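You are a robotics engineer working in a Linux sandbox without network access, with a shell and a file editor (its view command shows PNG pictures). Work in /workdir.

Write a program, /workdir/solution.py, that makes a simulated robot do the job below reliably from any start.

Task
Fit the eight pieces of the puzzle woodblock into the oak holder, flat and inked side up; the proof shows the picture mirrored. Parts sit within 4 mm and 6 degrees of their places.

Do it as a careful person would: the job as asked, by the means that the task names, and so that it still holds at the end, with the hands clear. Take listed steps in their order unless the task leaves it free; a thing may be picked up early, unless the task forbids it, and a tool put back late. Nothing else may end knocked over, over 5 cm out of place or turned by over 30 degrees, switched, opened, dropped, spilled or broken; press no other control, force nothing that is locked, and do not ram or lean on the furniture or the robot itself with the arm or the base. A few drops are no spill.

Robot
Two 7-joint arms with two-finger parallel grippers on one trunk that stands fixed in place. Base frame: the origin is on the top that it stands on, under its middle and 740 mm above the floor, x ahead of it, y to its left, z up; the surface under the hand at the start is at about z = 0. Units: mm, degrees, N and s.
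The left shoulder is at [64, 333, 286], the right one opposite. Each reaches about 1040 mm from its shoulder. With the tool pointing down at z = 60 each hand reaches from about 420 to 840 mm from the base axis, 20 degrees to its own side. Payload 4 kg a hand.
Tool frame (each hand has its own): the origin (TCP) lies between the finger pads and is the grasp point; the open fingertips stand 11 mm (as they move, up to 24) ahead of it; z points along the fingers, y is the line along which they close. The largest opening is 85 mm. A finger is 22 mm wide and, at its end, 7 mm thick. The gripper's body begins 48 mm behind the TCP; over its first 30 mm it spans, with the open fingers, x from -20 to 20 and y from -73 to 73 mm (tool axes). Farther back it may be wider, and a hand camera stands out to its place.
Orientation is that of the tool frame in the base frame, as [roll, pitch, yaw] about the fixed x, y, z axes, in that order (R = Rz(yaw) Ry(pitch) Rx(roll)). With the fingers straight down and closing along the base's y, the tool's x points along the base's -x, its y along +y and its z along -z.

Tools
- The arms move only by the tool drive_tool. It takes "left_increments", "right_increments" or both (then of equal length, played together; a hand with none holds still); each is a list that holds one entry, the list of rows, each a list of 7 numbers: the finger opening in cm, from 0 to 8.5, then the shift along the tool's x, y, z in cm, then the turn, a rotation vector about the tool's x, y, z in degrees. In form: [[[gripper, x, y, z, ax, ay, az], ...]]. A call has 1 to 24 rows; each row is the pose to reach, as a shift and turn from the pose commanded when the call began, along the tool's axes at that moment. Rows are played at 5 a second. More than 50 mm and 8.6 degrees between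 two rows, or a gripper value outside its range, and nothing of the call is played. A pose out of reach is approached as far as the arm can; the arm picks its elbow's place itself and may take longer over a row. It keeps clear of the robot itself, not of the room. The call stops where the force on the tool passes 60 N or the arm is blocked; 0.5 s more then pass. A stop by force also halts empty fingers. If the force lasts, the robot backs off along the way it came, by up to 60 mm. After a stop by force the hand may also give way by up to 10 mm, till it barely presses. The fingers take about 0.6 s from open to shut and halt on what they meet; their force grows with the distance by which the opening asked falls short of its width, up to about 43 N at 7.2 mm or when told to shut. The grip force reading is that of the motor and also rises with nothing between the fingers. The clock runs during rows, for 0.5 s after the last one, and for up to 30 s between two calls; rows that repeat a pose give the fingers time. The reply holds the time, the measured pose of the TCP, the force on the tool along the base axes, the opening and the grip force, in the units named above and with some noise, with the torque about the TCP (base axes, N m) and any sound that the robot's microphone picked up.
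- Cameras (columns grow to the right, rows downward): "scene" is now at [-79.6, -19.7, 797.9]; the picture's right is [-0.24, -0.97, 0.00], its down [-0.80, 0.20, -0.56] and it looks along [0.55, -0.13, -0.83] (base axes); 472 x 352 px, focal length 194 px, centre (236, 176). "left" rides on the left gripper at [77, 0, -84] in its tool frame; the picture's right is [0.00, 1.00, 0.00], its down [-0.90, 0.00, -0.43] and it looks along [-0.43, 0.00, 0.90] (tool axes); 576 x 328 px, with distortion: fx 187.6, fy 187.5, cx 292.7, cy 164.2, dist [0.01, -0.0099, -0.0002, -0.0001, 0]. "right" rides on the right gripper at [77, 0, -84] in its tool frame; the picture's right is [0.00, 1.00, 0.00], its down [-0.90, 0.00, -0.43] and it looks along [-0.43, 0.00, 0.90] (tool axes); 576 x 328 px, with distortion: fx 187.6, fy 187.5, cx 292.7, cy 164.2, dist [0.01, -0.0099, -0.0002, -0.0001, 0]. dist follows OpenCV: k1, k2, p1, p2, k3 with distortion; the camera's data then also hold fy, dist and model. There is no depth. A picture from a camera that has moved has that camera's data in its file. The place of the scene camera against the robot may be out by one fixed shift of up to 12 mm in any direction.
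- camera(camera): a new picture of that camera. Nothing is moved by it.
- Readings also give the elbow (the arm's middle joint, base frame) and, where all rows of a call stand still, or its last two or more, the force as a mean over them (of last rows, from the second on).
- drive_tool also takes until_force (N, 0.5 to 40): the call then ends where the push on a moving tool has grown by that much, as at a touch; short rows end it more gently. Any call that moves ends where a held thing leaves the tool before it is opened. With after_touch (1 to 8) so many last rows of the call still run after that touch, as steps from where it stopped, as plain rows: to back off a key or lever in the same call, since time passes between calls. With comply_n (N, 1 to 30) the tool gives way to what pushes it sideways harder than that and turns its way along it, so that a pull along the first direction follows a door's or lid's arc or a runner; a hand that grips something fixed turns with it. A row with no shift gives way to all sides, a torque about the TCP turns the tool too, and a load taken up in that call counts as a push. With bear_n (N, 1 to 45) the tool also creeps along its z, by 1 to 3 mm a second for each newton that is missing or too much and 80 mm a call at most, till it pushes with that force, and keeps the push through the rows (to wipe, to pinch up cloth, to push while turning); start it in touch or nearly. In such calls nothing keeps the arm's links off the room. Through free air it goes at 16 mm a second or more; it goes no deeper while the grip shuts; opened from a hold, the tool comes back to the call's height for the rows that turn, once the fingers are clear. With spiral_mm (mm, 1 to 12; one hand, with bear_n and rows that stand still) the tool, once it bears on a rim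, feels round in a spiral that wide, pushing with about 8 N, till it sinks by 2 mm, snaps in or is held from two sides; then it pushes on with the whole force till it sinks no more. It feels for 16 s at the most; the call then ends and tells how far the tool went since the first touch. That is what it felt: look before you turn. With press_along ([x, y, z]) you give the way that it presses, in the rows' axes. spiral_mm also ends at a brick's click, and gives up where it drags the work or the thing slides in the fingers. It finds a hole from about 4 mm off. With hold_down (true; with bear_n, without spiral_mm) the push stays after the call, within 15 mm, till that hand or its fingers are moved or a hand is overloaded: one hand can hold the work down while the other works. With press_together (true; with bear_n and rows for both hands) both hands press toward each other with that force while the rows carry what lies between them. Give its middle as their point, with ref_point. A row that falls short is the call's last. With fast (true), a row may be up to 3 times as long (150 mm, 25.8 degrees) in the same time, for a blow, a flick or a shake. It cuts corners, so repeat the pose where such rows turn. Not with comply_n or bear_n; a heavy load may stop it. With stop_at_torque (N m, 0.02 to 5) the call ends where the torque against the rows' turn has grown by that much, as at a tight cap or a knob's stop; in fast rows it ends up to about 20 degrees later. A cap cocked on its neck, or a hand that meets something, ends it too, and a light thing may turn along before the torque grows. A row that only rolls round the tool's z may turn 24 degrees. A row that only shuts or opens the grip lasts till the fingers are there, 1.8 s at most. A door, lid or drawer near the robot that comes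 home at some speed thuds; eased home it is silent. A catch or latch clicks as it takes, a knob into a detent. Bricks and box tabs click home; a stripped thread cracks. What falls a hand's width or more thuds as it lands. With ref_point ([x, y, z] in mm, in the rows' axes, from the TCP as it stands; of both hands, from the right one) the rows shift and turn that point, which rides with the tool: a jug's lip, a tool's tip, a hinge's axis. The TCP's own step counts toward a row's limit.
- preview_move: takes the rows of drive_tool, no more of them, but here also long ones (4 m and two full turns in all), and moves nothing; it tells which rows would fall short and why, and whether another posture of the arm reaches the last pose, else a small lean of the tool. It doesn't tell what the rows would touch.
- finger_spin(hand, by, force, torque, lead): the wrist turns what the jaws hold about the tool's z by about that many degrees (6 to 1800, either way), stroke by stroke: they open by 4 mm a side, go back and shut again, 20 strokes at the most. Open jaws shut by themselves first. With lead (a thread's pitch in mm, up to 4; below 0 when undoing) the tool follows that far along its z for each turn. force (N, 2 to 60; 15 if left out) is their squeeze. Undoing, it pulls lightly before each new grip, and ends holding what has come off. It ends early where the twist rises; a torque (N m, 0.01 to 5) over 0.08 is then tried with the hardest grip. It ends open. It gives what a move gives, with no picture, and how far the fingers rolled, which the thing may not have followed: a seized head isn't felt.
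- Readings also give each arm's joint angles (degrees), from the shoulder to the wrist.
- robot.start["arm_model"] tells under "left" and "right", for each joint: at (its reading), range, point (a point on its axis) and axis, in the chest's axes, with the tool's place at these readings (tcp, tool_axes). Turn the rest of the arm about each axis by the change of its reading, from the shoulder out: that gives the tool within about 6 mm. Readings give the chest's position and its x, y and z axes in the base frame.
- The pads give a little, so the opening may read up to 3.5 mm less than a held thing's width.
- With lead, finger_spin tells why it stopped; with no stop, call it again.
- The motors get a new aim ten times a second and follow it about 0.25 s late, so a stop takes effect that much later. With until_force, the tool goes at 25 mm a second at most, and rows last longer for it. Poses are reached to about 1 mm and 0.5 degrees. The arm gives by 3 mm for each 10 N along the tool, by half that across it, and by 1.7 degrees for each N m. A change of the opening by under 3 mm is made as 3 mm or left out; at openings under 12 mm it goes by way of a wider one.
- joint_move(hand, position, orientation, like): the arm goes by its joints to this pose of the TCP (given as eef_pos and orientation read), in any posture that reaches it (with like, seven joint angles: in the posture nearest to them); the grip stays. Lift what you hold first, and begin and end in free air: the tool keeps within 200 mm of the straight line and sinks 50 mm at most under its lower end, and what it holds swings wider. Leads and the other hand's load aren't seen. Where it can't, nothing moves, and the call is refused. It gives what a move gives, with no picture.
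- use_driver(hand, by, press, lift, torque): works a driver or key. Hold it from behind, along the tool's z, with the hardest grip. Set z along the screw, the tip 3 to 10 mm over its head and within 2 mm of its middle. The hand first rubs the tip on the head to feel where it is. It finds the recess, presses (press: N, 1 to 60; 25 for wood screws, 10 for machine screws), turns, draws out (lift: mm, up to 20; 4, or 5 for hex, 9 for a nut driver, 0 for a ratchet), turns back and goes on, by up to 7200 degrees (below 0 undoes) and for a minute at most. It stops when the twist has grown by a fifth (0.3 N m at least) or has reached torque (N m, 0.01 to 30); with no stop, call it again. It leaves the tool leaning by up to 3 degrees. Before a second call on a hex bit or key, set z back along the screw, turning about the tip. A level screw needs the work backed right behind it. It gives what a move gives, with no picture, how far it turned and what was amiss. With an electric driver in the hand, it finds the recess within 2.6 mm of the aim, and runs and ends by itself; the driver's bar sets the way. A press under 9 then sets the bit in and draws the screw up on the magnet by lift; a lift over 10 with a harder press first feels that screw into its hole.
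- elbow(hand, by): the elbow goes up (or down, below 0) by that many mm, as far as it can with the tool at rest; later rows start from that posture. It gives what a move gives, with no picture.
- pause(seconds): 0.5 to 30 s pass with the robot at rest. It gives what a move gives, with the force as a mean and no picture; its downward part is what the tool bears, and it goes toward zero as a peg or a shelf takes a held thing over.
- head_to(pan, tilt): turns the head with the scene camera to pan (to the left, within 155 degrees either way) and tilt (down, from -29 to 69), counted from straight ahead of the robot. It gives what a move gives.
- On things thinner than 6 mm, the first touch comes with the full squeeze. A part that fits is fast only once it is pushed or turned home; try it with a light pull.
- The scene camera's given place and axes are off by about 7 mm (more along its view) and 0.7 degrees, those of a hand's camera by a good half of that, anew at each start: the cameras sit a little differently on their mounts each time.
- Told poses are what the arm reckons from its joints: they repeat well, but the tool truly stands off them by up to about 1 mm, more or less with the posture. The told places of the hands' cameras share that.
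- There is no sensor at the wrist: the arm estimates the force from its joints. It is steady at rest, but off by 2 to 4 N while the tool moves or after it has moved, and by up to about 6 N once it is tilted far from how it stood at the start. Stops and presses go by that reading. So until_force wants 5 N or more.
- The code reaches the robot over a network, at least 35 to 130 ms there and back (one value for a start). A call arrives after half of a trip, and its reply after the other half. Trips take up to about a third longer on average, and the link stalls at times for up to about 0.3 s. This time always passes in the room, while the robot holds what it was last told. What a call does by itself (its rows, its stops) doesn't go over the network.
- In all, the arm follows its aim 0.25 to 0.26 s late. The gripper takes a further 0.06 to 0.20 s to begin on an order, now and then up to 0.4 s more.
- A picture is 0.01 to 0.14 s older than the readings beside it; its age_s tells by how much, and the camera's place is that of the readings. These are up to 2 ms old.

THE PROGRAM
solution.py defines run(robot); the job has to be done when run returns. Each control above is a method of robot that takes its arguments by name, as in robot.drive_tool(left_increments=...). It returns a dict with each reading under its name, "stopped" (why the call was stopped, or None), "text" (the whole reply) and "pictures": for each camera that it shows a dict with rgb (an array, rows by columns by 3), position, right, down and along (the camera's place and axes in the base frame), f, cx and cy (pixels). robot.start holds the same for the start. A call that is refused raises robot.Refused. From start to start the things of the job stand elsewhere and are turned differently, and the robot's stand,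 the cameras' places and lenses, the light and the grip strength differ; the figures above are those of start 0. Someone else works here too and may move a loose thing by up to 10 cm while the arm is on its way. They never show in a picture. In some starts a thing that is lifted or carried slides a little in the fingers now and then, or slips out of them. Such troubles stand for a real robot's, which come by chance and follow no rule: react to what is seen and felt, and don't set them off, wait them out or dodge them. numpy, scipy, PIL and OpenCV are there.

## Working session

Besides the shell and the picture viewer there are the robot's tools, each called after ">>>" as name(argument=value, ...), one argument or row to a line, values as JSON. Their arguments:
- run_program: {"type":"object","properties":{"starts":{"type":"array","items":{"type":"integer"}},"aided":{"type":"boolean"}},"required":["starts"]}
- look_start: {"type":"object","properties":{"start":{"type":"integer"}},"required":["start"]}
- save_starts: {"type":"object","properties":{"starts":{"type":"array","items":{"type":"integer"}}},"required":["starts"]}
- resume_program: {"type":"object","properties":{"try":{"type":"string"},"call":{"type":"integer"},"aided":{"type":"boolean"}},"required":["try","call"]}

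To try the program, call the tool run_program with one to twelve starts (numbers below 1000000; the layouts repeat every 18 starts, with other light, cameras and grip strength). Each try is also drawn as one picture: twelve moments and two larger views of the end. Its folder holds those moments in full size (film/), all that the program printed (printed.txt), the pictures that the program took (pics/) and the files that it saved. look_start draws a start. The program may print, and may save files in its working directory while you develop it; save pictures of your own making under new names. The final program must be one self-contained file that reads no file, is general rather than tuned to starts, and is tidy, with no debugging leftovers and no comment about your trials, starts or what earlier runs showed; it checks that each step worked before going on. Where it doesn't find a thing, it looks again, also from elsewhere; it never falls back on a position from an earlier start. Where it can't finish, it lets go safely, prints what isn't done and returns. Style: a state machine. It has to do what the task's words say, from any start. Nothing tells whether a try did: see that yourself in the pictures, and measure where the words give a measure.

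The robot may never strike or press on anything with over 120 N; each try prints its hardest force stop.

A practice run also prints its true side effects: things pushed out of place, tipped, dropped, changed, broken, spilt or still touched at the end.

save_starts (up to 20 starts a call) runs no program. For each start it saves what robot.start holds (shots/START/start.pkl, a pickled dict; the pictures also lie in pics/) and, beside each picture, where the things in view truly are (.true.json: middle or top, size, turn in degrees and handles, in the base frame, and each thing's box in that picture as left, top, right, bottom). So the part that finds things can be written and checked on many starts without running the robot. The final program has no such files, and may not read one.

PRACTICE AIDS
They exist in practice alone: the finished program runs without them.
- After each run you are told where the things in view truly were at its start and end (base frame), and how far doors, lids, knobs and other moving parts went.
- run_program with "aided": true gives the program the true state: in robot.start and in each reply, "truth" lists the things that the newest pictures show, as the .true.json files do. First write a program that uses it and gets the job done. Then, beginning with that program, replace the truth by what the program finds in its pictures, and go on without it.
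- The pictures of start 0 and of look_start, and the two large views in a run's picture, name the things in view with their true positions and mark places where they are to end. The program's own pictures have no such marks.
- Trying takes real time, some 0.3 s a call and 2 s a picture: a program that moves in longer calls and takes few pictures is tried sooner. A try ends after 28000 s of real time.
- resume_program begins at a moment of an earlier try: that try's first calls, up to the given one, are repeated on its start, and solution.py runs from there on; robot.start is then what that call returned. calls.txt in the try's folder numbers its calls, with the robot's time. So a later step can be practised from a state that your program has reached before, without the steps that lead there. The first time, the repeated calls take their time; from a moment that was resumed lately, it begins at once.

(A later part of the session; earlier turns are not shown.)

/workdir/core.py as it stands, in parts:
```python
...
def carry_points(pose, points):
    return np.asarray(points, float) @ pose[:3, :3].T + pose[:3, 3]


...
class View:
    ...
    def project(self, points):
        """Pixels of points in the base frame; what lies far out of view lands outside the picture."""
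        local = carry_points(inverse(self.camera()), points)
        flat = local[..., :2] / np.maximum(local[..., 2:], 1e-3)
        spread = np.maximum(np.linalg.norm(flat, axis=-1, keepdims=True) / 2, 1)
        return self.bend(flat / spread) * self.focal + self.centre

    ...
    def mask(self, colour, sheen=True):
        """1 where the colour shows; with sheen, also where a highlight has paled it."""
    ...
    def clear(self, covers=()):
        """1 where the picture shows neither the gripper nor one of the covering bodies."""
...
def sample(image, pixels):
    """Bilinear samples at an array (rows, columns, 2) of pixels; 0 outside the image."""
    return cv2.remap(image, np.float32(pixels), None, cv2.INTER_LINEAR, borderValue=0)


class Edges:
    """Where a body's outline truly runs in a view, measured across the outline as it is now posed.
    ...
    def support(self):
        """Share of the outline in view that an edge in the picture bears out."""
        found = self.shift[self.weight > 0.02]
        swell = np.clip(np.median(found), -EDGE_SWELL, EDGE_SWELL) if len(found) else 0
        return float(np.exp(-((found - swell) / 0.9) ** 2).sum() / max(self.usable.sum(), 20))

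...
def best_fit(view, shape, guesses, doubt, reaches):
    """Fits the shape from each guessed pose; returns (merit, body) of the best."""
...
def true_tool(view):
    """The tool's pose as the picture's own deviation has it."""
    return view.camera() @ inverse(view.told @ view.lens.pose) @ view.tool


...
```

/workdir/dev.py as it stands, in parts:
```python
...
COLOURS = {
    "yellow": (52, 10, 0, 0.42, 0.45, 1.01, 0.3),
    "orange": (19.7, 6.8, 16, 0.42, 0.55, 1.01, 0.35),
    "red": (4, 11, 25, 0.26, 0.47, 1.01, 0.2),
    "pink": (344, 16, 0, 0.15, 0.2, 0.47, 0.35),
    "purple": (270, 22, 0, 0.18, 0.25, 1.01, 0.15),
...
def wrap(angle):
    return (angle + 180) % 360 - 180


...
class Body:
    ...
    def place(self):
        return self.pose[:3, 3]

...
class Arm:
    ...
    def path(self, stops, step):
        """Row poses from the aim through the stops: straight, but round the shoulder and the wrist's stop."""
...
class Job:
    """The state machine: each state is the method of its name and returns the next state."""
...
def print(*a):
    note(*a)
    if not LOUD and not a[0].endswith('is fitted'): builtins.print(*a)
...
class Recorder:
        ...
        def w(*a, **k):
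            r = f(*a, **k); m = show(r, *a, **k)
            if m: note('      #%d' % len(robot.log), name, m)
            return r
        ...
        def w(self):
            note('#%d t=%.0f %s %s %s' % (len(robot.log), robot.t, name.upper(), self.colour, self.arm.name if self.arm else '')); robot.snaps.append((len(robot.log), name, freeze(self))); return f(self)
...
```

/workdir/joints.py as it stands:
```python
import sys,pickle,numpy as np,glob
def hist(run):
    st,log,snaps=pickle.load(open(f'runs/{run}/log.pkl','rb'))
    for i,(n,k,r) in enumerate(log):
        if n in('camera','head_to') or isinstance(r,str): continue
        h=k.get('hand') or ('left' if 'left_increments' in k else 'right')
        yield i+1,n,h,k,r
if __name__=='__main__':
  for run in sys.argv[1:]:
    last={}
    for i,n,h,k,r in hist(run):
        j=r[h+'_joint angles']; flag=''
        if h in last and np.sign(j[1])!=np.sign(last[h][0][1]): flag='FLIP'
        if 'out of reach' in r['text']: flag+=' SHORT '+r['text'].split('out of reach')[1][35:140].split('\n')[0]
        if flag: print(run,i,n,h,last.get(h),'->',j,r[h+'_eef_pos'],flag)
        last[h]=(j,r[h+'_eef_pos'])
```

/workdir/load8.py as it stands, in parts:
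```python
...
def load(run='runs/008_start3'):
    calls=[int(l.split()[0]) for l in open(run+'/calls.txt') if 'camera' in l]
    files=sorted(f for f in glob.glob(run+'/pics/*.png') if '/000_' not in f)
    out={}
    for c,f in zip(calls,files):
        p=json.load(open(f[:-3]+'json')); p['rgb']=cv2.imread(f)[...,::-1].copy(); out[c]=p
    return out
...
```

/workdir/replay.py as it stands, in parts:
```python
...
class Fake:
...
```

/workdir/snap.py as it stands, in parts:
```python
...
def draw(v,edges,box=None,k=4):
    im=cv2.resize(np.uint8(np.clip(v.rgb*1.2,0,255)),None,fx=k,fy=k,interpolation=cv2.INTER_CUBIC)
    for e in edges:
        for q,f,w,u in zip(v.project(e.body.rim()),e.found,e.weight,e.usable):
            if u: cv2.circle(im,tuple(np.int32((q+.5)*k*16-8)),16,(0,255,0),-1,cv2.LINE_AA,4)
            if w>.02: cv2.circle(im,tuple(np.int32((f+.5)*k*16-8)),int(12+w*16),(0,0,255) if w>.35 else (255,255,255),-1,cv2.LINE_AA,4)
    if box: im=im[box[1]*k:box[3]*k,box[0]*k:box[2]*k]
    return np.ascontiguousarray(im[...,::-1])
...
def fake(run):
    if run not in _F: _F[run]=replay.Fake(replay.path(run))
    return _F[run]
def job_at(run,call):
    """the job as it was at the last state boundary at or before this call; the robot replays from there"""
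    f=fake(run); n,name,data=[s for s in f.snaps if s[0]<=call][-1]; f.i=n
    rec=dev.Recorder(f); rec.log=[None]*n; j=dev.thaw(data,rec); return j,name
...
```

>>> run_program(
  starts=[36,37,38,39,40,41,42,43,44],
)

```text
start 36: the program ran to its end; ended at 367 s after 286 calls; force stops 0; side effects: none; picture: runs/019_start36/film.png
truly, at the start (base frame, mm): orange woodblock piece middle [261.0, 15.0, 9.0], turned 14.0 degrees; yellow woodblock piece middle [351.0, -79.0, 18.0], turned 115.0 degrees; pink woodblock piece middle [702.0, -367.0, 18.0], turned 62.0 degrees; green woodblock piece middle [264.0, -146.0, 18.0], turned -67.0 degrees; purple woodblock piece middle [634.0, -554.0, 18.0], turned 77.0 degrees; teal woodblock piece middle [424.0, -58.0, 18.0], turned -45.0 degrees; blue woodblock piece middle [554.0, -507.0, 18.0], turned 42.0 degrees; red woodblock piece middle [780.0, -538.0, 18.0], turned -124.0 degrees; paint pail lid middle [474.0, 343.0, 171.0], turned 57.0 degrees; titanium white pail handle middle [517.0, 315.0, 105.0], turned to 126.0 degrees (shut -126.0, open 126.0); oak block holder middle [516.0, -318.0, 16.0], turned -45.0 degrees; paint pail middle [474.0, 343.0, 88.0], turned 57.0 degrees; woodblock work board middle [530.0, -304.0, 5.0], turned -45.0 degrees
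truly, at the end (base frame, mm): orange woodblock piece middle [536.0, -305.0, 23.0], turned -45.0 degrees; yellow woodblock piece middle [512.0, -255.0, 23.0], turned -45.0 degrees; pink woodblock piece middle [571.0, -319.0, 23.0], turned -45.0 degrees; green woodblock piece middle [498.0, -276.0, 23.0], turned -44.0 degrees; purple woodblock piece middle [557.0, -344.0, 23.0], turned -45.0 degrees; teal woodblock piece middle [499.0, -335.0, 23.0], turned -45.0 degrees; blue woodblock piece middle [505.0, -375.0, 23.0], turned -44.0 degrees; red woodblock piece middle [453.0, -318.0, 23.0], turned -45.0 degrees; paint jar lid middle [321.0, 530.0, 160.0], turned 69.0 degrees; paint jar middle [321.0, 530.0, 125.0], turned 69.0 degrees; paint jar lid middle [217.0, 473.0, 160.0], turned 69.0 degrees; paint jar lid middle [419.0, 592.0, 77.0], turned 60.0 degrees; paint jar lid middle [322.0, 530.0, 77.0], turned 60.0 degrees; paint pail lid middle [474.0, 343.0, 171.0], turned 57.0 degrees; paint jar middle [217.0, 473.0, 125.0], turned 69.0 degrees; paint jar middle [419.0, 592.0, 42.0], turned 60.0 degrees
truly, parts that move: titanium white pail handle turns from -126 (shut) to 126 (open) degrees: 126 at the start, 126 to 126 on the way, 126 at the end
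CARRY blue: stopped in row 9 (right hand): the held thing left the tool; the commanded pose is now the measured one
CARRY pink: stopped in row 10 (right hand): the held thing left the tool; the commanded pose is now the measured one
All eight pieces lie in the holder.

start 37: the program ran to its end; ended at 452 s after 311 calls; force stops 0; side effects: none; picture: runs/019_start37/film.png
truly, at the start (base frame, mm): orange woodblock piece middle [363.0, 418.0, 14.0], turned 179.0 degrees; yellow woodblock piece middle [366.0, 199.0, 18.0], turned -124.0 degrees; pink woodblock piece middle [456.0, -203.0, 18.0], turned -89.0 degrees; green woodblock piece middle [274.0, 223.0, 18.0], turned -79.0 degrees; purple woodblock piece middle [439.0, -294.0, 18.0], turned -11.0 degrees; teal woodblock piece middle [459.0, 259.0, 18.0], turned -90.0 degrees; blue woodblock piece middle [269.0, -318.0, 18.0], turned -89.0 degrees; red woodblock piece middle [467.0, -389.0, 17.0], turned -69.0 degrees; woodblock proof middle [600.0, -90.0, 120.0], turned -90.0 degrees; oak block holder middle [340.0, 10.0, 16.0], turned -90.0 degrees; woodblock work board middle [360.0, 10.0, 5.0], turned -90.0 degrees
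truly, at the end (base frame, mm): orange woodblock piece middle [363.0, 6.0, 23.0], turned -88.0 degrees; yellow woodblock piece middle [382.0, 58.0, 23.0], turned -90.0 degrees; pink woodblock piece middle [379.0, -29.0, 23.0], turned -90.0 degrees; green woodblock piece middle [356.0, 53.0, 23.0], turned -89.0 degrees; purple woodblock piece middle [350.0, -37.0, 23.0], turned -90.0 degrees; teal woodblock piece middle [316.0, 10.0, 23.0], turned -90.0 degrees; blue woodblock piece middle [292.0, -22.0, 23.0], turned -89.0 degrees; red woodblock piece middle [295.0, 55.0, 23.0], turned -90.0 degrees; paint jar lid middle [688.0, 781.0, 160.0], turned 24.0 degrees; paint pail lid middle [778.0, 507.0, 171.0], turned 12.0 degrees; paint jar middle [688.0, 781.0, 125.0], turned 24.0 degrees
truly, parts that move: titanium white pail handle turns from -126 (shut) to 126 (open) degrees: 126 at the start, 126 to 126 on the way, 126 at the end
PICK yellow: the fingers met something on their way down
INSERT yellow: the piece is not seen in the fingers
All eight pieces lie in the holder.

start 38: the program ran to its end; ended at 432 s after 327 calls; force stops 0; side effects: none; picture: runs/019_start38/film.png
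truly, at the start (base frame, mm): orange woodblock piece middle [363.0, 510.0, 16.0], turned 116.0 degrees; yellow woodblock piece middle [264.0, 516.0, 15.0], turned -165.0 degrees; pink woodblock piece middle [416.0, -91.0, 18.0], turned -82.0 degrees; green woodblock piece middle [335.0, 301.0, 18.0], turned -41.0 degrees; purple woodblock piece middle [491.0, -242.0, 18.0], turned -118.0 degrees; teal woodblock piece middle [469.0, 426.0, 18.0], turned -78.0 degrees; blue woodblock piece middle [367.0, -282.0, 18.0], turned 152.0 degrees; red woodblock piece middle [255.0, -96.0, 18.0], turned 21.0 degrees; woodblock proof middle [600.0, 10.0, 120.0], turned -90.0 degrees; woodblock work board middle [360.0, 110.0, 5.0], turned -90.0 degrees; oak block holder middle [340.0, 110.0, 16.0], turned -90.0 degrees
truly, at the end (base frame, mm): orange woodblock piece middle [363.0, 105.0, 23.0], turned -90.0 degrees; yellow woodblock piece middle [382.0, 158.0, 23.0], turned -90.0 degrees; pink woodblock piece middle [379.0, 71.0, 23.0], turned -90.0 degrees; green woodblock piece middle [357.0, 154.0, 23.0], turned -89.0 degrees; purple woodblock piece middle [350.0, 64.0, 23.0], turned -88.0 degrees; teal woodblock piece middle [315.0, 110.0, 23.0], turned -90.0 degrees; blue woodblock piece middle [292.0, 78.0, 23.0], turned -89.0 degrees; red woodblock piece middle [295.0, 155.0, 23.0], turned -90.0 degrees; paint pail lid middle [778.0, 607.0, 171.0], turned 12.0 degrees
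truly, parts that move: titanium white pail handle turns from -126 (shut) to 126 (open) degrees: 126 at the start, 126 to 126 on the way, 126 at the end
All eight pieces lie in the holder.

start 39: the program ran to its end; ended at 429 s after 322 calls; force stops 0; side effects: none; picture: runs/019_start39/film.png
truly, at the start (base frame, mm): orange woodblock piece middle [377.0, 373.0, 18.0], turned -104.0 degrees; yellow woodblock piece middle [350.0, 212.0, 18.0], turned -143.0 degrees; pink woodblock piece middle [416.0, -191.0, 18.0], turned -82.0 degrees; green woodblock piece middle [278.0, 350.0, 18.0], turned -140.0 degrees; purple woodblock piece middle [479.0, -289.0, 18.0], turned 11.0 degrees; teal woodblock piece middle [459.0, 259.0, 18.0], turned -90.0 degrees; blue woodblock piece middle [213.0, -302.0, 16.0], turned -15.0 degrees; red woodblock piece middle [340.0, -372.0, 18.0], turned -10.0 degrees; oak block holder middle [340.0, 10.0, 16.0], turned -90.0 degrees; woodblock work board middle [360.0, 10.0, 5.0], turned -90.0 degrees; woodblock proof middle [600.0, -90.0, 120.0], turned -90.0 degrees
truly, at the end (base frame, mm): orange woodblock piece middle [363.0, 6.0, 23.0], turned -90.0 degrees; yellow woodblock piece middle [382.0, 58.0, 23.0], turned -90.0 degrees; pink woodblock piece middle [379.0, -29.0, 23.0], turned -90.0 degrees; green woodblock piece middle [357.0, 53.0, 23.0], turned -89.0 degrees; purple woodblock piece middle [350.0, -37.0, 23.0], turned -90.0 degrees; teal woodblock piece middle [316.0, 10.0, 23.0], turned -90.0 degrees; blue woodblock piece middle [292.0, -22.0, 23.0], turned -90.0 degrees; red woodblock piece middle [295.0, 55.0, 23.0], turned -90.0 degrees; paint jar lid middle [688.0,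 781.0, 160.0], turned 24.0 degrees; paint pail lid middle [778.0, 507.0, 171.0], turned 12.0 degrees; paint jar middle [688.0, 781.0, 125.0], turned 24.0 degrees
truly, parts that move: titanium white pail handle turns from -126 (shut) to 126 (open) degrees: 126 at the start, 126 to 126 on the way, 126 at the end
PICK teal: the piece has moved
All eight pieces lie in the holder.

start 40: the program ran to its end; ended at 423 s after 317 calls; force stops 0; side effects: none; picture: runs/019_start40/film.png
truly, at the start (base frame, mm): orange woodblock piece middle [333.0, 285.0, 18.0], turned 111.0 degrees; yellow woodblock piece middle [291.0, 420.0, 18.0], turned 28.0 degrees; pink woodblock piece middle [392.0, -70.0, 18.0], turned 93.0 degrees; green woodblock piece middle [412.0, 513.0, 15.0], turned 180.0 degrees; purple woodblock piece middle [488.0, -260.0, 20.0], turned 16.0 degrees; teal woodblock piece middle [459.0, 359.0, 18.0], turned -90.0 degrees; blue woodblock piece middle [470.0, -197.0, 18.0], turned 178.0 degrees; red woodblock piece middle [280.0, -272.0, 18.0], turned -159.0 degrees; oak block holder middle [340.0, 110.0, 16.0], turned -90.0 degrees; woodblock proof middle [600.0, 10.0, 120.0], turned -90.0 degrees; woodblock work board middle [360.0, 110.0, 5.0], turned -90.0 degrees
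truly, at the end (base frame, mm): orange woodblock piece middle [363.0, 105.0, 23.0], turned -90.0 degrees; yellow woodblock piece middle [382.0, 158.0, 23.0], turned -90.0 degrees; pink woodblock piece middle [379.0, 71.0, 23.0], turned -90.0 degrees; green woodblock piece middle [356.0, 153.0, 23.0], turned -88.0 degrees; purple woodblock piece middle [350.0, 63.0, 23.0], turned -89.0 degrees; teal woodblock piece middle [316.0, 110.0, 23.0], turned -90.0 degrees; blue woodblock piece middle [292.0, 78.0, 23.0], turned -89.0 degrees; red woodblock piece middle [295.0, 155.0, 23.0], turned -90.0 degrees; paint pail lid middle [778.0, 607.0, 171.0], turned 12.0 degrees
truly, parts that move: titanium white pail handle turns from -126 (shut) to 126 (open) degrees: 126 at the start, 126 to 126 on the way, 126 at the end
All eight pieces lie in the holder.

start 41: the program ran to its end; ended at 442 s after 319 calls; force stops 0; side effects: none; picture: runs/019_start41/film.png
truly, at the start (base frame, mm): orange woodblock piece middle [166.0, 304.0, 18.0], turned -19.0 degrees; yellow woodblock piece middle [266.0, 299.0, 18.0], turned -124.0 degrees; pink woodblock piece middle [310.0, -63.0, 18.0], turned 152.0 degrees; purple woodblock piece middle [395.0, -232.0, 18.0], turned -77.0 degrees; teal woodblock piece middle [331.0, 508.0, 17.0], turned 112.0 degrees; blue woodblock piece middle [145.0, -88.0, 18.0], turned 101.0 degrees; red woodblock piece middle [205.0, -222.0, 18.0], turned 7.0 degrees; woodblock proof middle [500.0, 10.0, 120.0], turned -90.0 degrees; woodblock work board middle [260.0, 110.0, 5.0], turned -90.0 degrees; oak block holder middle [240.0, 110.0, 16.0], turned -90.0 degrees; steel ruler middle [762.0, 308.0, 3.0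], turned 89.0 degrees
truly, at the end (base frame, mm): orange woodblock piece middle [263.0, 106.0, 23.0], turned -89.0 degrees; yellow woodblock piece middle [282.0, 159.0, 23.0], turned -90.0 degrees; pink woodblock piece middle [279.0, 71.0, 23.0], turned -90.0 degrees; green woodblock piece middle [256.0, 154.0, 23.0], turned -89.0 degrees; purple woodblock piece middle [250.0, 64.0, 23.0], turned -89.0 degrees; teal woodblock piece middle [216.0, 110.0, 23.0], turned -90.0 degrees; blue woodblock piece middle [192.0, 78.0, 23.0], turned -90.0 degrees; red woodblock piece middle [195.0, 155.0, 23.0], turned -90.0 degrees; paint pail lid middle [678.0, 607.0, 171.0], turned 12.0 degrees; titanium white pail handle middle [688.0, 557.0, 105.0], turned to 126.0 degrees (shut -126.0, open 126.0); paint pail middle [678.0, 607.0, 88.0], turned 12.0 degrees; paint jar lid middle [588.0, 881.0, 160.0], turned 24.0 degrees; paint jar middle [588.0, 881.0, 125.0], turned 24.0 degrees
truly, parts that move: titanium white pail handle turns from -126 (shut) to 126 (open) degrees: 126 at the start, 126 to 126 on the way, 126 at the end
All eight pieces lie in the holder.

start 42: the program ran to its end; ended at 433 s after 307 calls; force stops 0; side effects: none; picture: runs/019_start42/film.png
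truly, at the start (base frame, mm): orange woodblock piece middle [240.0, 311.0, 18.0], turned 91.0 degrees; yellow woodblock piece middle [328.0, 302.0, 18.0], turned -169.0 degrees; pink woodblock piece middle [410.0, -119.0, 18.0], turned 97.0 degrees; green woodblock piece middle [353.0, 464.0, 14.0], turned 20.0 degrees; purple woodblock piece middle [456.0, -272.0, 16.0], turned -159.0 degrees; teal woodblock piece middle [352.0, 216.0, 18.0], turned 173.0 degrees; blue woodblock piece middle [202.0, -228.0, 18.0], turned 106.0 degrees; red woodblock piece middle [283.0, -290.0, 18.0], turned 80.0 degrees; woodblock proof middle [550.0, -40.0, 120.0], turned -90.0 degrees; oak block holder middle [290.0, 60.0, 16.0], turned -90.0 degrees; woodblock work board middle [310.0, 60.0, 5.0], turned -90.0 degrees
truly, at the end (base frame, mm): orange woodblock piece middle [313.0, 55.0, 23.0], turned -90.0 degrees; yellow woodblock piece middle [332.0, 108.0, 23.0], turned -90.0 degrees; pink woodblock piece middle [329.0, 21.0, 23.0], turned -90.0 degrees; green woodblock piece middle [307.0, 104.0, 23.0], turned -89.0 degrees; purple woodblock piece middle [300.0, 14.0, 23.0], turned -89.0 degrees; teal woodblock piece middle [265.0, 60.0, 23.0], turned -90.0 degrees; blue woodblock piece middle [242.0, 28.0, 23.0], turned -90.0 degrees; red woodblock piece middle [245.0, 105.0, 23.0], turned -90.0 degrees; paint pail lid middle [728.0, 557.0, 171.0], turned 12.0 degrees; paint jar lid middle [638.0, 831.0, 160.0], turned 24.0 degrees; titanium white pail handle middle [738.0, 507.0, 105.0], turned to 126.0 degrees (shut -126.0, open 126.0); paint jar middle [638.0, 831.0, 125.0], turned 24.0 degrees; paint pail middle [728.0, 557.0, 88.0], turned 12.0 degrees
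truly, parts that move: titanium white pail handle turns from -126 (shut) to 126 (open) degrees: 126 at the start, 126 to 126 on the way, 126 at the end
All eight pieces lie in the holder.

start 43: the program ran to its end; ended at 382 s after 276 calls; force stops 0; side effects: none; picture: runs/019_start43/film.png
truly, at the start (base frame, mm): orange woodblock piece middle [377.0, 587.0, 18.0], turned 8.0 degrees; yellow woodblock piece middle [296.0, 397.0, 18.0], turned -67.0 degrees; pink woodblock piece middle [351.0, -20.0, 18.0], turned -178.0 degrees; green woodblock piece middle [283.0, 511.0, 18.0], turned -112.0 degrees; purple woodblock piece middle [473.0, -162.0, 18.0], turned 72.0 degrees; teal woodblock piece middle [432.0, 406.0, 18.0], turned 41.0 degrees; blue woodblock piece middle [217.0, -37.0, 17.0], turned 46.0 degrees; red woodblock piece middle [342.0, -103.0, 18.0], turned 171.0 degrees; woodblock proof middle [600.0, 110.0, 120.0], turned -90.0 degrees; oak block holder middle [340.0, 210.0, 16.0], turned -90.0 degrees; woodblock work board middle [360.0, 210.0, 5.0], turned -90.0 degrees; titanium white pail handle middle [788.0, 657.0, 105.0], turned to 126.0 degrees (shut -126.0, open 126.0); paint pail lid middle [778.0, 707.0, 171.0], turned 12.0 degrees; painted card cut-out middle [835.0, 518.0, 6.0], turned 104.0 degrees; steel ruler middle [862.0, 408.0, 3.0], turned 89.0 degrees; painted card cut-out middle [845.0, 524.0, 5.0], turned 101.0 degrees
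truly, at the end (base frame, mm): orange woodblock piece middle [363.0, 206.0, 23.0], turned -90.0 degrees; yellow woodblock piece middle [382.0, 258.0, 23.0], turned -90.0 degrees; pink woodblock piece middle [379.0, 171.0, 23.0], turned -90.0 degrees; green woodblock piece middle [356.0, 254.0, 23.0], turned -89.0 degrees; purple woodblock piece middle [350.0, 163.0, 23.0], turned -90.0 degrees; teal woodblock piece middle [315.0, 211.0, 23.0], turned -90.0 degrees; blue woodblock piece middle [292.0, 178.0, 23.0], turned -90.0 degrees; red woodblock piece middle [295.0, 255.0, 23.0], turned -90.0 degrees
truly, parts that move: titanium white pail handle turns from -126 (shut) to 126 (open) degrees: 126 at the start, 126 to 126 on the way, 126 at the end
All eight pieces lie in the holder.

start 44: the program ran to its end; ended at 344 s after 262 calls; force stops 0; side effects: none; picture: runs/019_start44/film.png
truly, at the start (base frame, mm): orange woodblock piece middle [142.0, -40.0, 14.0], turned 131.0 degrees; yellow woodblock piece middle [311.0, -162.0, 18.0], turned -43.0 degrees; pink woodblock piece middle [641.0, -407.0, 18.0], turned -37.0 degrees; green woodblock piece middle [229.0, -81.0, 18.0], turned -40.0 degrees; purple woodblock piece middle [752.0, -531.0, 18.0], turned -131.0 degrees; teal woodblock piece middle [332.0, -4.0, 18.0], turned 163.0 degrees; blue woodblock piece middle [505.0, -516.0, 18.0], turned 168.0 degrees; red woodblock piece middle [662.0, -625.0, 18.0], turned -102.0 degrees; woodblock proof middle [700.0, -205.0, 120.0], turned -45.0 degrees; oak block holder middle [445.0, -318.0, 16.0], turned -45.0 degrees; woodblock work board middle [460.0, -304.0, 5.0], turned -45.0 degrees; steel ruler middle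 [675.0, 191.0, 3.0], turned 134.0 degrees
truly, at the end (base frame, mm): orange woodblock piece middle [464.0, -305.0, 23.0], turned -44.0 degrees; yellow woodblock piece middle [441.0, -254.0, 23.0], turned -45.0 degrees; pink woodblock piece middle [501.0, -319.0, 23.0], turned -45.0 degrees; green woodblock piece middle [426.0, -276.0, 23.0], turned -45.0 degrees; purple woodblock piece middle [486.0, -344.0, 23.0], turned -45.0 degrees; teal woodblock piece middle [429.0, -335.0, 23.0], turned -45.0 degrees; blue woodblock piece middle [434.0, -375.0, 23.0], turned -44.0 degrees; red woodblock piece middle [382.0, -318.0, 23.0], turned -45.0 degrees; paint jar lid middle [250.0, 530.0, 160.0], turned 69.0 degrees; paint jar middle [250.0, 530.0, 125.0], turned 69.0 degrees; paint jar lid middle [349.0, 592.0, 77.0], turned 60.0 degrees; paint pail lid middle [404.0, 343.0, 171.0], turned 57.0 degrees; paint jar lid middle [251.0, 530.0, 77.0], turned 60.0 degrees; paint jar middle [349.0, 592.0, 42.0], turned 60.0 degrees; paint jar lid middle [146.0, 473.0, 160.0], turned 69.0 degrees; paint jar middle [251.0, 530.0, 42.0], turned 60.0 degrees
truly, parts that move: titanium white pail handle turns from -126 (shut) to 126 (open) degrees: 126 at the start, 126 to 126 on the way, 126 at the end
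All eight pieces lie in the holder.
```

```bash
cd /workdir && export OMP_NUM_THREADS=1; for r in 019_start37 018_start52 018_start51 019_start39; do echo == $r; grep -n -B8 -A10 "^PICK\|^INSERT" runs/$r/trace.txt | grep -v "force on the tool changed\| CHOOSE\| FIND" | sed 's/^[0-9]*[-:] *//; s/  */ /g' | cut -c1-190; done; python joints.py $(ls runs | grep "^01[89]") | head -30
```

```text
== 019_start37
#116 t=175 PICK yellow left
#116 best_grasp cost 0.7 left lean 0 roll 0 w 28.9 at [-9. 2.82] fits True twist -118
#118 observe yellow(372.0 197.3 27.0 yaw -123.9 tilt 0.0) green(266.0 232.7 24.7 yaw -79.3 tilt 0.9) teal(462.4 251.3 27.0 yaw -89.8 tilt 0.0)
#120 feel left 5.1 z 48.2
#121 feel left 5.1 z 48.2
PICK yellow: the fingers met something on their way down
#121 t=182 RECOVER yellow left
#124 observe yellow(374.2 266.8 27.0 yaw -119.5 tilt 0.0) green(266.4 233.4 23.8 yaw -79.0 tilt 1.0) orange(361.8 414.7 28.0 yaw -178.9 tilt 14.0) teal(462.4 251.1 27.0 yaw -89.8 tilt 0.0)
#124 t=184 PICK yellow left
#124 best_grasp cost 4.2 right lean 0 roll 0 w 46.4 at [23. -5.94] fits True twist -2
#128 best_fit orange n1 r5 merit 0.00 
#128 observe yellow(374.9 266.2 27.0 yaw -119.6 tilt 0.0) green(267.9 230.9 27.0 yaw -78.8 tilt 0.0) teal(463.2 250.2 27.0 yaw -89.5 tilt 0.0)
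#130 feel left 0.0 z 42.0
#134 t=203 CARRY yellow right
#136 t=207 INSERT yellow right
#137 best_fit yellow n1 r6 merit 0.58 (387.1 60.4 63.1 yaw -89.6 tilt 0.3)
#137 best_fit yellow n1 r6 merit 0.61 (386.8 61.1 64.7 yaw -89.6 tilt 1.2)
#137 best_fit yellow n5 r20 merit 0.61 (386.7 61.3 65.1 yaw -89.5 tilt 1.4)
INSERT yellow: the piece is not seen in the fingers
#137 t=207 RECOVER yellow right
#139 t=209 SET_ASIDE yellow right
#141 feel left 12.1 z 42.2
#144 t=218 PICK yellow right
#144 best_grasp cost 1.1 right lean 0 roll 0 w 28.9 at [-9. 2.82] fits True twist 30
#146 observe yellow(361.7 187.1 27.0 yaw -89.6 tilt 0.0) green(268.4 230.8 27.0 yaw -79.1 tilt 0.0) teal(463.6 250.4 27.0 yaw -89.5 tilt 0.0)
#148 feel left 0.0 z 42.9
#152 best_fit yellow n1 r6 merit 0.59 (361.4 187.2 62.3 yaw -90.2 tilt 0.0)
== 018_start52
#63 t=110 PICK blue left
#63 best_grasp cost 14.1 left lean -20 roll 0 w 23.8 at [30.18 -2.91] fits False twist 70
#66 observe blue(115.6 -234.7 26.9 yaw 4.9 tilt 7.6) pink(215.0 -86.3 27.0 yaw 17.6 tilt 0.0) purple(266.6 -279.5 27.0 yaw -142.3 tilt 0.0)
#68 feel left 0.0 z 45.1
#72 best_fit blue n1 r6 merit 0.61 (114.5 -234.2 70.5 yaw 5.6 tilt 7.5)
#72 best_fit blue n1 r6 merit 0.63 (115.7 -235.1 71.4 yaw 4.6 tilt 7.9)
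#72 best_fit blue n5 r20 merit 0.62 (118.0 -235.7 73.0 yaw 4.2 tilt 8.7)
PICK blue: the piece is not seen in the fingers
#72 t=123 RECOVER blue left
#74 t=124 SET_ASIDE blue left
#76 feel left 11.9 z 42.2
#79 t=133 PICK blue left
#79 best_grasp cost 2.3 left lean 0 roll 0 w 23.8 at [22. -2.91] fits True twist 76
#81 observe blue(207.1 -168.8 27.0 yaw 4.0 tilt 0.0) pink(214.5 -87.7 27.0 yaw 17.8 tilt 0.0) purple(266.1 -280.0 27.0 yaw -142.3 tilt 0.0)
#83 feel left 0.0 z 42.8
#87 t=141 CARRY blue left
== 018_start51
#18 t=44 PICK red left
#18 best_grasp cost 10.9 left lean 0 roll 0 w 39.5 at [-20. 3.66] fits False twist 57
#20 observe blue(243.7 -53.8 27.0 yaw 53.2 tilt 0.0) purple(424.6 -187.5 25.7 yaw 107.2 tilt 10.2) pink(423.7 2.4 27.0 yaw -81.7 tilt 0.0) red(418.4 -94.3 27.0 yaw 5.8 tilt 0.0)
#22 feel left 0.0 z 41.9
#23 best_fit red n1 r6 merit 0.00 (416.0 -94.5 27.0 yaw 6.0 tilt 0.0)
#23 best_fit red n1 r6 merit 0.00 (417.2 -94.4 28.1 yaw 5.9 tilt 0.7)
#23 best_fit red n5 r20 merit 0.00 (414.8 -102.0 28.3 yaw 6.9 tilt 16.9)
PICK red: the piece has moved
#23 t=51 RECOVER red left
#26 observe blue(244.8 -54.1 27.0 yaw 53.5 tilt 0.0) purple(424.2 -187.7 24.4 yaw 107.1 tilt 10.1) pink(423.6 2.1 27.0 yaw -81.7 tilt 0.0) red(334.3 -85.7 27.0 yaw 7.4 tilt 0.0)
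#26 t=54 PICK red left
#26 best_grasp cost 10.2 right lean 0 roll 0 w 39.5 at [-20. 3.66] fits True twist 143
#37 best_fit teal n1 r5 merit 0.00 
#37 observe blue(247.6 -56.2 27.0 yaw 53.9 tilt 0.0) pink(426.0 2.2 27.0 yaw -81.2 tilt 0.0) yellow(315.1 368.7 27.0 yaw 159.2 tilt 0.0) red(336.9 -87.1 27.0 yaw 8.3 tilt 0.0)
-
#216 see_in_holder [0.13 1. 0.48] z 32.0..32.0 felt True holder (340.3 209.9 23.0 yaw -89.9 tilt 0.0)
green is fitted
#216 t=327 PICK purple left
#216 best_grasp cost 2.6 right lean 0 roll 0 w 34.1 at [9. 3.24] fits True twist -66
#220 observe purple(424.9 -186.2 26.4 yaw 107.2 tilt 8.9)
#222 feel left 0.0 z 44.5
#225 stop: stopped in row 7 (right hand): the held thing left the tool; the commanded pose is now the
PICK purple: stopped in row 7 (right hand): the held thing left the tool; the commanded pose is now the measured one
#225 t=344 RECOVER purple right
#229 observe purple(426.0 -194.9 26.8 yaw 105.7 tilt 4.6)
#229 t=348 PICK purple right
#229 best_grasp cost 3.0 left lean 0 roll 0 w 34.1 at [9. 3.24] fits True twist -17
#233 observe purple(425.1 -194.7 26.4 yaw 104.3 tilt 5.6)
#235 feel left 0.0 z 45.3
== 019_start39
#280 t=377 PICK teal left
#280 best_grasp cost 0.7 left lean 0 roll 0 w 23.7 at [-2. 1.42] fits True twist -79
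#282 observe teal(462.3 250.1 27.0 yaw -89.7 tilt 0.0)
#284 feel left 0.0 z 44.7
#285 best_fit teal n1 r6 merit 0.00 
#285 best_fit teal n1 r6 merit 0.00 
#285 best_fit teal n5 r20 merit 0.00 
PICK teal: the piece has moved
#285 t=383 RECOVER teal left
#288 observe teal(403.3 266.0 27.0 yaw -86.6 tilt 0.0)
#288 t=386 PICK teal left
#288 best_grasp cost 0.2 left lean 0 roll 0 w 23.7 at [-2. 1.42] fits True twist -76
#290 observe teal(403.5 265.2 27.0 yaw -86.6 tilt 0.0)
#292 feel left 0.0 z 44.4
018_start49 4 joint_move left ([111.3, -14.0, 140.4, 85.8, 8.9, 83.5, -5.9], [387.5, 560.0, 350.2]) -> [-33.6, 11.9, 2.0, 85.0, -0.4, 82.9, 0.6] [388.0, 559.9, 350.4] FLIP
018_start51 3 joint_move left ([103.4, -15.7, 128.8, 86.4, 12.1, 83.6, -9.8], [387.5, 559.1, 349.7]) -> [-33.6, 12.0, 1.9, 85.0, -0.1, 82.9, 0.6] [387.5, 560.0, 349.4] FLIP
```

```bash
cd /workdir && export OMP_NUM_THREADS=1; cat > t7.py <<'EOF'
from snap import *
import sys
ims=[]
for run,call in (('019_start37',137),('019_start37',152),('018_start52',72)):
    j,name=job_at(run,call)
    f=fake(run)
    got=[]
    orig=dev.track_held
    def spy(view,shape,in_hand):
        got.append((view,shape,in_hand,f.i)); return orig(view,shape,in_hand)
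    dev.track_held=spy
    try: getattr(j,name)()
    except Exception as e: print('exc',e)
    dev.track_held=orig
    v,shape,ih,i=[g for g in got if g[3]==call][0]
    m,b=best_fit(v,shape,[true_tool(v)@ih],(3,3,.2,.3,.3,3),(6,3,0,0))
    e=Edges(v,b,v.clear())
    inside = v.project(carry_points(b.pose, shape.interior))[None]
    shown=sample(v.clear(),inside)>.99
    print(run,call,m,'support',e.support(),'filled',(sample(v.mask(shape.colour),inside)*shown).sum()/shown.sum(),'seen',e.usable.sum()/shape.smooth.sum(), np.median(sample(v.hsv,inside)[shown],axis=0), np.percentile(sample(v.hsv,inside)[shown],(5,95),axis=0))
    im=draw(v,[e],(170,100,420,300),2)
    mk=cv2.resize(np.uint8(v.mask(shape.colour)*255)[100:300,170:420],None,fx=2,fy=2)
    ims.append(np.vstack([im,np.dstack([mk]*3)]))
cv2.imwrite('v/t7.png',np.hstack(ims))
EOF
python t7.py
```

```text
Traceback (most recent call last):
  File "/workdir/t7.py", line 15, in <module>
    v,shape,ih,i=[g for g in got if g[3]==call][0]
                 ~~~~~~~~~~~~~~~~~~~~~~~~~~~~~~^^^
IndexError: list index out of range
```

View /workdir/v/t7.png

```text
The path /workdir/v/t7.png does not exist. Please provide a valid path.
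```

```bash
cd /workdir && export OMP_NUM_THREADS=1; cat replay.py; sed -i 's/    v,shape,ih,i=\[g for g in got if g\[3\]==call\]\[0\]/    print(name,[g[3] for g in got]); v,shape,ih,i=[g for g in got if g[3]==call][0]/' t7.py; python t7.py
```

```text
import cv2,pickle,sys,glob,numpy as np
class End(BaseException): pass
class Fake:
    replay=True
    class Refused(Exception): pass
    def __init__(s,path,stop=None):
        s.start,s.log,s.snaps=pickle.load(open(path,'rb')); s.i=0; s.stop=stop or len(s.log)
        d=path.rsplit('/',1)[0]+'/pics/'; files=sorted((f for f in glob.glob(d+'*.png') if '/000_' not in f),key=lambda f:int(f.rsplit('/',1)[1].split('_')[0]))
        for c,p in s.start['pictures'].items(): p['rgb']=cv2.imread(d+f'000_{c}.png')[...,::-1].copy()
        for n,k,r in s.log:
            if not isinstance(r,str):
                for c,p in r['pictures'].items():
                    f=files.pop(0); assert c in f,(c,f); p['rgb']=cv2.imread(f)[...,::-1].copy()
    def __getattr__(s,name):
        def call(**kw):
            if s.i>=s.stop: raise End
            n,k,r=s.log[s.i]; s.i+=1
            if n!=name: print('DIVERGED',s.i,n,name); raise End
            if isinstance(r,str): raise s.Refused(r)
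            return r
        return call
def path(run): return f'runs/{run}/log.pkl'
if __name__=='__main__':
    import dev
    try: dev.run(Fake(path(sys.argv[1])))
    except End: pass
recover []Traceback (most recent call last):
  File "/workdir/t7.py", line 15, in <module>
    print(name,[g[3] for g in got]); v,shape,ih,i=[g for g in got if g[3]==call][0]
                                                  ~~~~~~~~~~~~~~~~~~~~~~~~~~~~~~^^^
IndexError: list index out of range
```

```bash
cd /workdir && export OMP_NUM_THREADS=1; sed -i 's/job_at(run,call)/job_at(run,call-1)/' t7.py; python t7.py
```

```text
exc the piece is not seen in the fingers
insert [137]
019_start37 137 0.578034006306669 support 0.5793015394753557 filled 0.7483589722938144 seen 0.8367346938775511 [48.17  0.74  0.84] [[45.34  0.59  0.52]
 [64.96  0.8   0.98]]
pick [149, 152]
019_start37 152 0.593221430875817 support 0.622882502419608 filled 0.7997939560439561 seen 0.38095238095238093 [51.97  0.7   0.93] [[46.51  0.63  0.58]
 [64.9   0.79  0.99]]
exc the piece is not seen in the fingers
pick [69, 72]
018_start52 72 0.6069680294358586 support 0.9595875512985956 filled 0.9549637528153153 seen 0.25301204819277107 [226.1   0.5   0.7] [[224.63   0.32   0.43]
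 [230.47   0.57   0.76]]
```

View /workdir/v/t7.png

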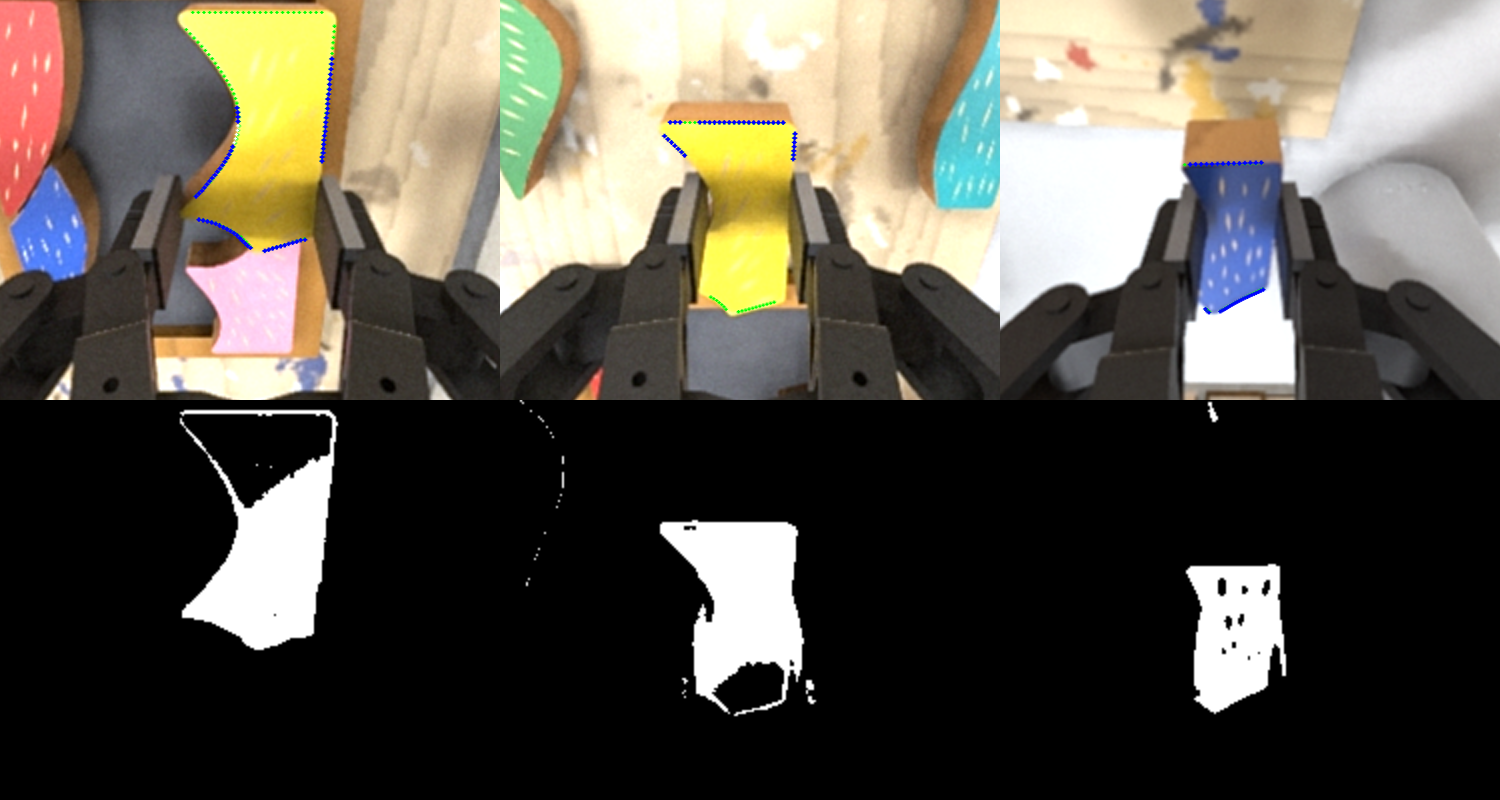

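```bash
cd /workdir && export OMP_NUM_THREADS=1; cat > stats.py <<'EOF'
# usage: stats.py RUN... -> collects (kind, view, body) of accepted fits and their margins
import sys,pickle,numpy as np,io,contextlib,cv2
cv2.setNumThreads(1)
import dev,replay
from dev import *
rows=[]
def parts(v,b,covers=()):
    cl=v.clear([c for c in covers if c is not b and c.place[2]>b.place[2]+4])
    e=Edges(v,b,cl); inside=v.project(carry_points(b.pose,b.shape.interior))[None]; shown=sample(cl,inside)>.99
    if shown.sum()<5: return None
    hsv=sample(v.hsv,inside)[shown]; h=wrap(hsv[:,0]-COLOURS[b.shape.colour][0]-COLOURS[b.shape.colour][2]*(hsv[:,1]-.7))
    return (e.support(),(sample(v.mask(b.shape.colour),inside)*shown).sum()/shown.sum(),e.usable.sum()/b.shape.smooth.sum(),*np.percentile(h,(10,50,90)),*np.percentile(hsv[:,1],(10,50,90)),*np.percentile(hsv[:,2],(10,50,90)))
run=sys.argv[1]; f=replay.Fake(replay.path(run))
def add(kind,v,b,covers=()):
    p=parts(v,b,covers)
    if p: rows.append((run,f.i,kind,b.shape.colour,*p))
th=dev.track_held
def a(v,s,ih):
    b=th(v,s,ih)
    if b: add('held',v,b)
    return b
dev.track_held=a
ob=dev.observe
def o(v,w):
    r=ob(v,w)
    for c in r: add('loose',v,w.loose[c])
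    return r
dev.observe=o
tr=dev.track_holder
def t(v,w,covers=()):
    r=tr(v,w,covers)
    if r: add('holder',v,w.holder,[*covers,*w.fitted.values()])
    return r
dev.track_holder=t
si=Job.see_in_holder
def s(j,v):
    b=si(j,v)
    if b: add('seated',v,b)
    return b
Job.see_in_holder=s
with contextlib.redirect_stdout(io.StringIO()):
    try: dev.run(f)
    except replay.End: pass
print(run,f.i,len(f.log),len(rows))
pickle.dump(rows,open(f'/tmp/stats_{run}.pkl','wb'))
EOF
time (ls runs | grep "^01[89]" | xargs -P2 -n1 python stats.py)
```

```text
018_start45 287 287 160
018_start46 324 324 167
018_start47 287 287 159
018_start49 327 327 172
018_start50 354 354 165
018_start51 304 304 168
018_start52 326 326 160
018_start53 269 269 155
019_start36 286 286 165
019_start37 311 311 165
018_start48 495 495 216
019_start38 327 327 161
019_start39 322 322 166
019_start40 317 317 160
019_start41 319 319 165
019_start42 307 307 161
019_start43 276 276 163
019_start44 262 262 148
real	2m3.532s
user	4m0.613s
sys	0m1.891s
```

```bash
cd /workdir && cat > stats2.py <<'EOF'
import glob,pickle,numpy as np,sys
rows=[r for f in glob.glob('/tmp/stats_*.pkl') for r in pickle.load(open(f,'rb'))]
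from core import COLOURS
np.set_printoptions(precision=2,suppress=True,linewidth=200)
for c in COLOURS:
    R=[r for r in rows if r[3]==c]
    if not R: continue
    A=np.array([r[4:] for r in R])
    print(c,COLOURS[c],'\n   hue10 min/1%%/50%%: %s  hue90 50%%/99%%/max: %s  sat10 %s sat90 %s val10 %s'%(np.percentile(A[:,3],(0,1,50)),np.percentile(A[:,5],(50,99,100)),np.percentile(A[:,6],(0,1,50)),np.percentile(A[:,8],(50,99,100)),np.percentile(A[:,9],(0,1,50))))
    for k in ('loose','held','seated','holder'):
        A=np.array([r[4:] for r in R if r[2]==k])
        if len(A): print('    %-6s n %3d support %s filled %s seen %s'%(k,len(A),*[np.percentile(A[:,i],(0,2,10,50)) for i in range(3)]))
EOF
python stats2.py
```

```text
yellow (52, 10, 0, 0.42, 0.45, 1.01, 0.3) 
   hue10 min/1%/50%: [-8.65 -8.62 -5.75]  hue90 50%/99%/max: [-2.8   8.86  9.88]  sat10 [0.47 0.53 0.64] sat90 [0.74 0.8  0.81] val10 [0.32 0.34 0.58]
    loose  n  55 support [0.95 0.96 0.97 0.99] filled [0.93 0.99 1.   1.  ] seen [0.31 0.33 0.44 0.96]
    held   n 150 support [0.65 0.94 0.96 0.98] filled [0.94 0.97 0.99 1.  ] seen [0.27 0.38 0.39 0.51]
    seated n  39 support [0.87 0.95 0.98 0.99] filled [0.91 0.98 1.   1.  ] seen [1. 1. 1. 1.]
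orange (19.7, 6.8, 16, 0.42, 0.55, 1.01, 0.35) 
   hue10 min/1%/50%: [-1.74 -1.62  0.29]  hue90 50%/99%/max: [3.67 7.3  7.55]  sat10 [0.51 0.51 0.61] sat90 [0.74 0.87 0.89] val10 [0.38 0.38 0.63]
    loose  n  55 support [0.86 0.89 0.94 0.98] filled [0.84 0.88 0.94 0.99] seen [0.27 0.32 0.42 1.  ]
    held   n 152 support [0.89 0.9  0.93 0.96] filled [0.95 0.97 0.97 0.99] seen [0.57 0.57 0.58 0.65]
    seated n  37 support [0.88 0.88 0.89 0.96] filled [0.85 0.86 0.94 0.99] seen [1. 1. 1. 1.]
red (4, 11, 25, 0.26, 0.47, 1.01, 0.2) 
   hue10 min/1%/50%: [-85.7  -55.93  -1.66]  hue90 50%/99%/max: [ 5.28 45.77 75.93]  sat10 [0.38 0.41 0.6 ] sat90 [0.71 0.79 0.8 ] val10 [0.2  0.21 0.44]
    loose  n  57 support [0.95 0.96 0.97 0.98] filled [0.98 0.98 0.99 1.  ] seen [0.51 0.59 1.   1.  ]
    held   n 154 support [0.88 0.9  0.93 0.97] filled [0.87 0.92 0.95 0.97] seen [0.52 0.57 0.6  0.66]
    seated n  47 support [0.95 0.96 0.96 0.98] filled [0.98 0.99 0.99 1.  ] seen [1. 1. 1. 1.]
pink (344, 16, 0, 0.15, 0.2, 0.47, 0.35) 
   hue10 min/1%/50%: [-13.93  -9.59  -0.32]  hue90 50%/99%/max: [ 8.32 11.67 12.1 ]  sat10 [0.2  0.23 0.32] sat90 [0.38 0.42 0.42] val10 [0.28 0.29 0.57]
    loose  n  98 support [0.9  0.91 0.94 0.98] filled [0.95 0.96 0.97 1.  ] seen [0.26 0.3  0.37 0.96]
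    held   n 148 support [0.86 0.88 0.93 0.97] filled [0.72 0.74 0.8  0.94] seen [0.39 0.4  0.47 0.7 ]
    seated n  37 support [0.95 0.95 0.96 0.98] filled [0.97 0.98 0.99 1.  ] seen [1. 1. 1. 1.]
purple (270, 22, 0, 0.18, 0.25, 1.01, 0.15) 
   hue10 min/1%/50%: [-11.68 -10.14  -6.01]  hue90 50%/99%/max: [ 7.62 20.9  25.44]  sat10 [0.21 0.24 0.32] sat90 [0.5  0.54 0.54] val10 [0.14 0.15 0.38]
    loose  n  89 support [0.87 0.95 0.97 0.98] filled [0.88 0.93 0.97 1.  ] seen [0.31 0.36 0.46 1.  ]
    held   n 155 support [0.92 0.95 0.96 0.98] filled [0.75 0.86 0.93 0.96] seen [0.42 0.47 0.49 0.6 ]
    seated n  46 support [0.95 0.97 0.98 0.98] filled [0.99 0.99 1.   1.  ] seen [1. 1. 1. 1.]
blue (225, 14, 0, 0.3, 0.38, 1.01, 0.15) 
   hue10 min/1%/50%: [-3.6  -3.04 -1.74]  hue90 50%/99%/max: [2.53 5.8  7.17]  sat10 [0.3  0.31 0.39] sat90 [0.67 0.74 0.74] val10 [0.15 0.16 0.4 ]
    loose  n  89 support [0.89 0.93 0.95 0.98] filled [0.94 0.95 0.97 1.  ] seen [0.34 0.37 0.5  1.  ]
    held   n 151 support [0.91 0.93 0.94 0.96] filled [0.81 0.85 0.91 0.94] seen [0.3  0.31 0.33 0.61]
    seated n  45 support [0.94 0.94 0.95 0.97] filled [0.97 0.98 0.98 0.99] seen [1. 1. 1. 1.]
teal (181, 15, 0, 0.22, 0.35, 1.01, 0.12) 
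   hue10 min/1%/50%: [-10.5   -7.11  -3.07]  hue90 50%/99%/max: [2.74 6.44 6.94]  sat10 [0.33 0.35 0.44] sat90 [0.67 0.74 0.75] val10 [0.24 0.27 0.41]
    loose  n 109 support [0.93 0.94 0.94 0.97] filled [0.93 0.96 0.97 1.  ] seen [0.29 0.32 0.55 0.96]
    held   n 172 support [0.91 0.92 0.94 0.96] filled [0.96 0.96 0.97 0.97] seen [0.44 0.45 0.5  0.57]
    seated n  36 support [0.92 0.93 0.94 0.95] filled [1. 1. 1. 1.] seen [1. 1. 1. 1.]
green (122, 25, 0, 0.18, 0.25, 1.01, 0.12) 
   hue10 min/1%/50%: [-19.84 -18.85 -11.9 ]  hue90 50%/99%/max: [ 7.54 12.96 17.81]  sat10 [0.19 0.21 0.34] sat90 [0.47 0.51 0.51] val10 [0.18 0.18 0.34]
    loose  n  73 support [0.92 0.94 0.95 0.98] filled [0.92 0.96 0.98 1.  ] seen [0.34 0.4  0.56 1.  ]
    held   n 158 support [0.91 0.94 0.96 0.98] filled [0.94 0.95 0.95 0.96] seen [0.53 0.53 0.6  0.66]
    seated n  38 support [0.94 0.95 0.95 0.98] filled [0.98 0.99 0.99 1.  ] seen [1. 1. 1. 1.]
oak (33, 6, 0, 0.46, 0.46, 0.85, 0.25) 
   hue10 min/1%/50%: [-152.76   -4.08   -2.62]  hue90 50%/99%/max: [-0.67  0.73  0.98]  sat10 [0.47 0.48 0.54] sat90 [0.62 0.66 0.67] val10 [0.31 0.34 0.46]
    holder n 786 support [0.85 0.9  0.94 0.97] filled [0.87 0.93 1.   1.  ] seen [0.21 0.23 0.25 0.39]
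```

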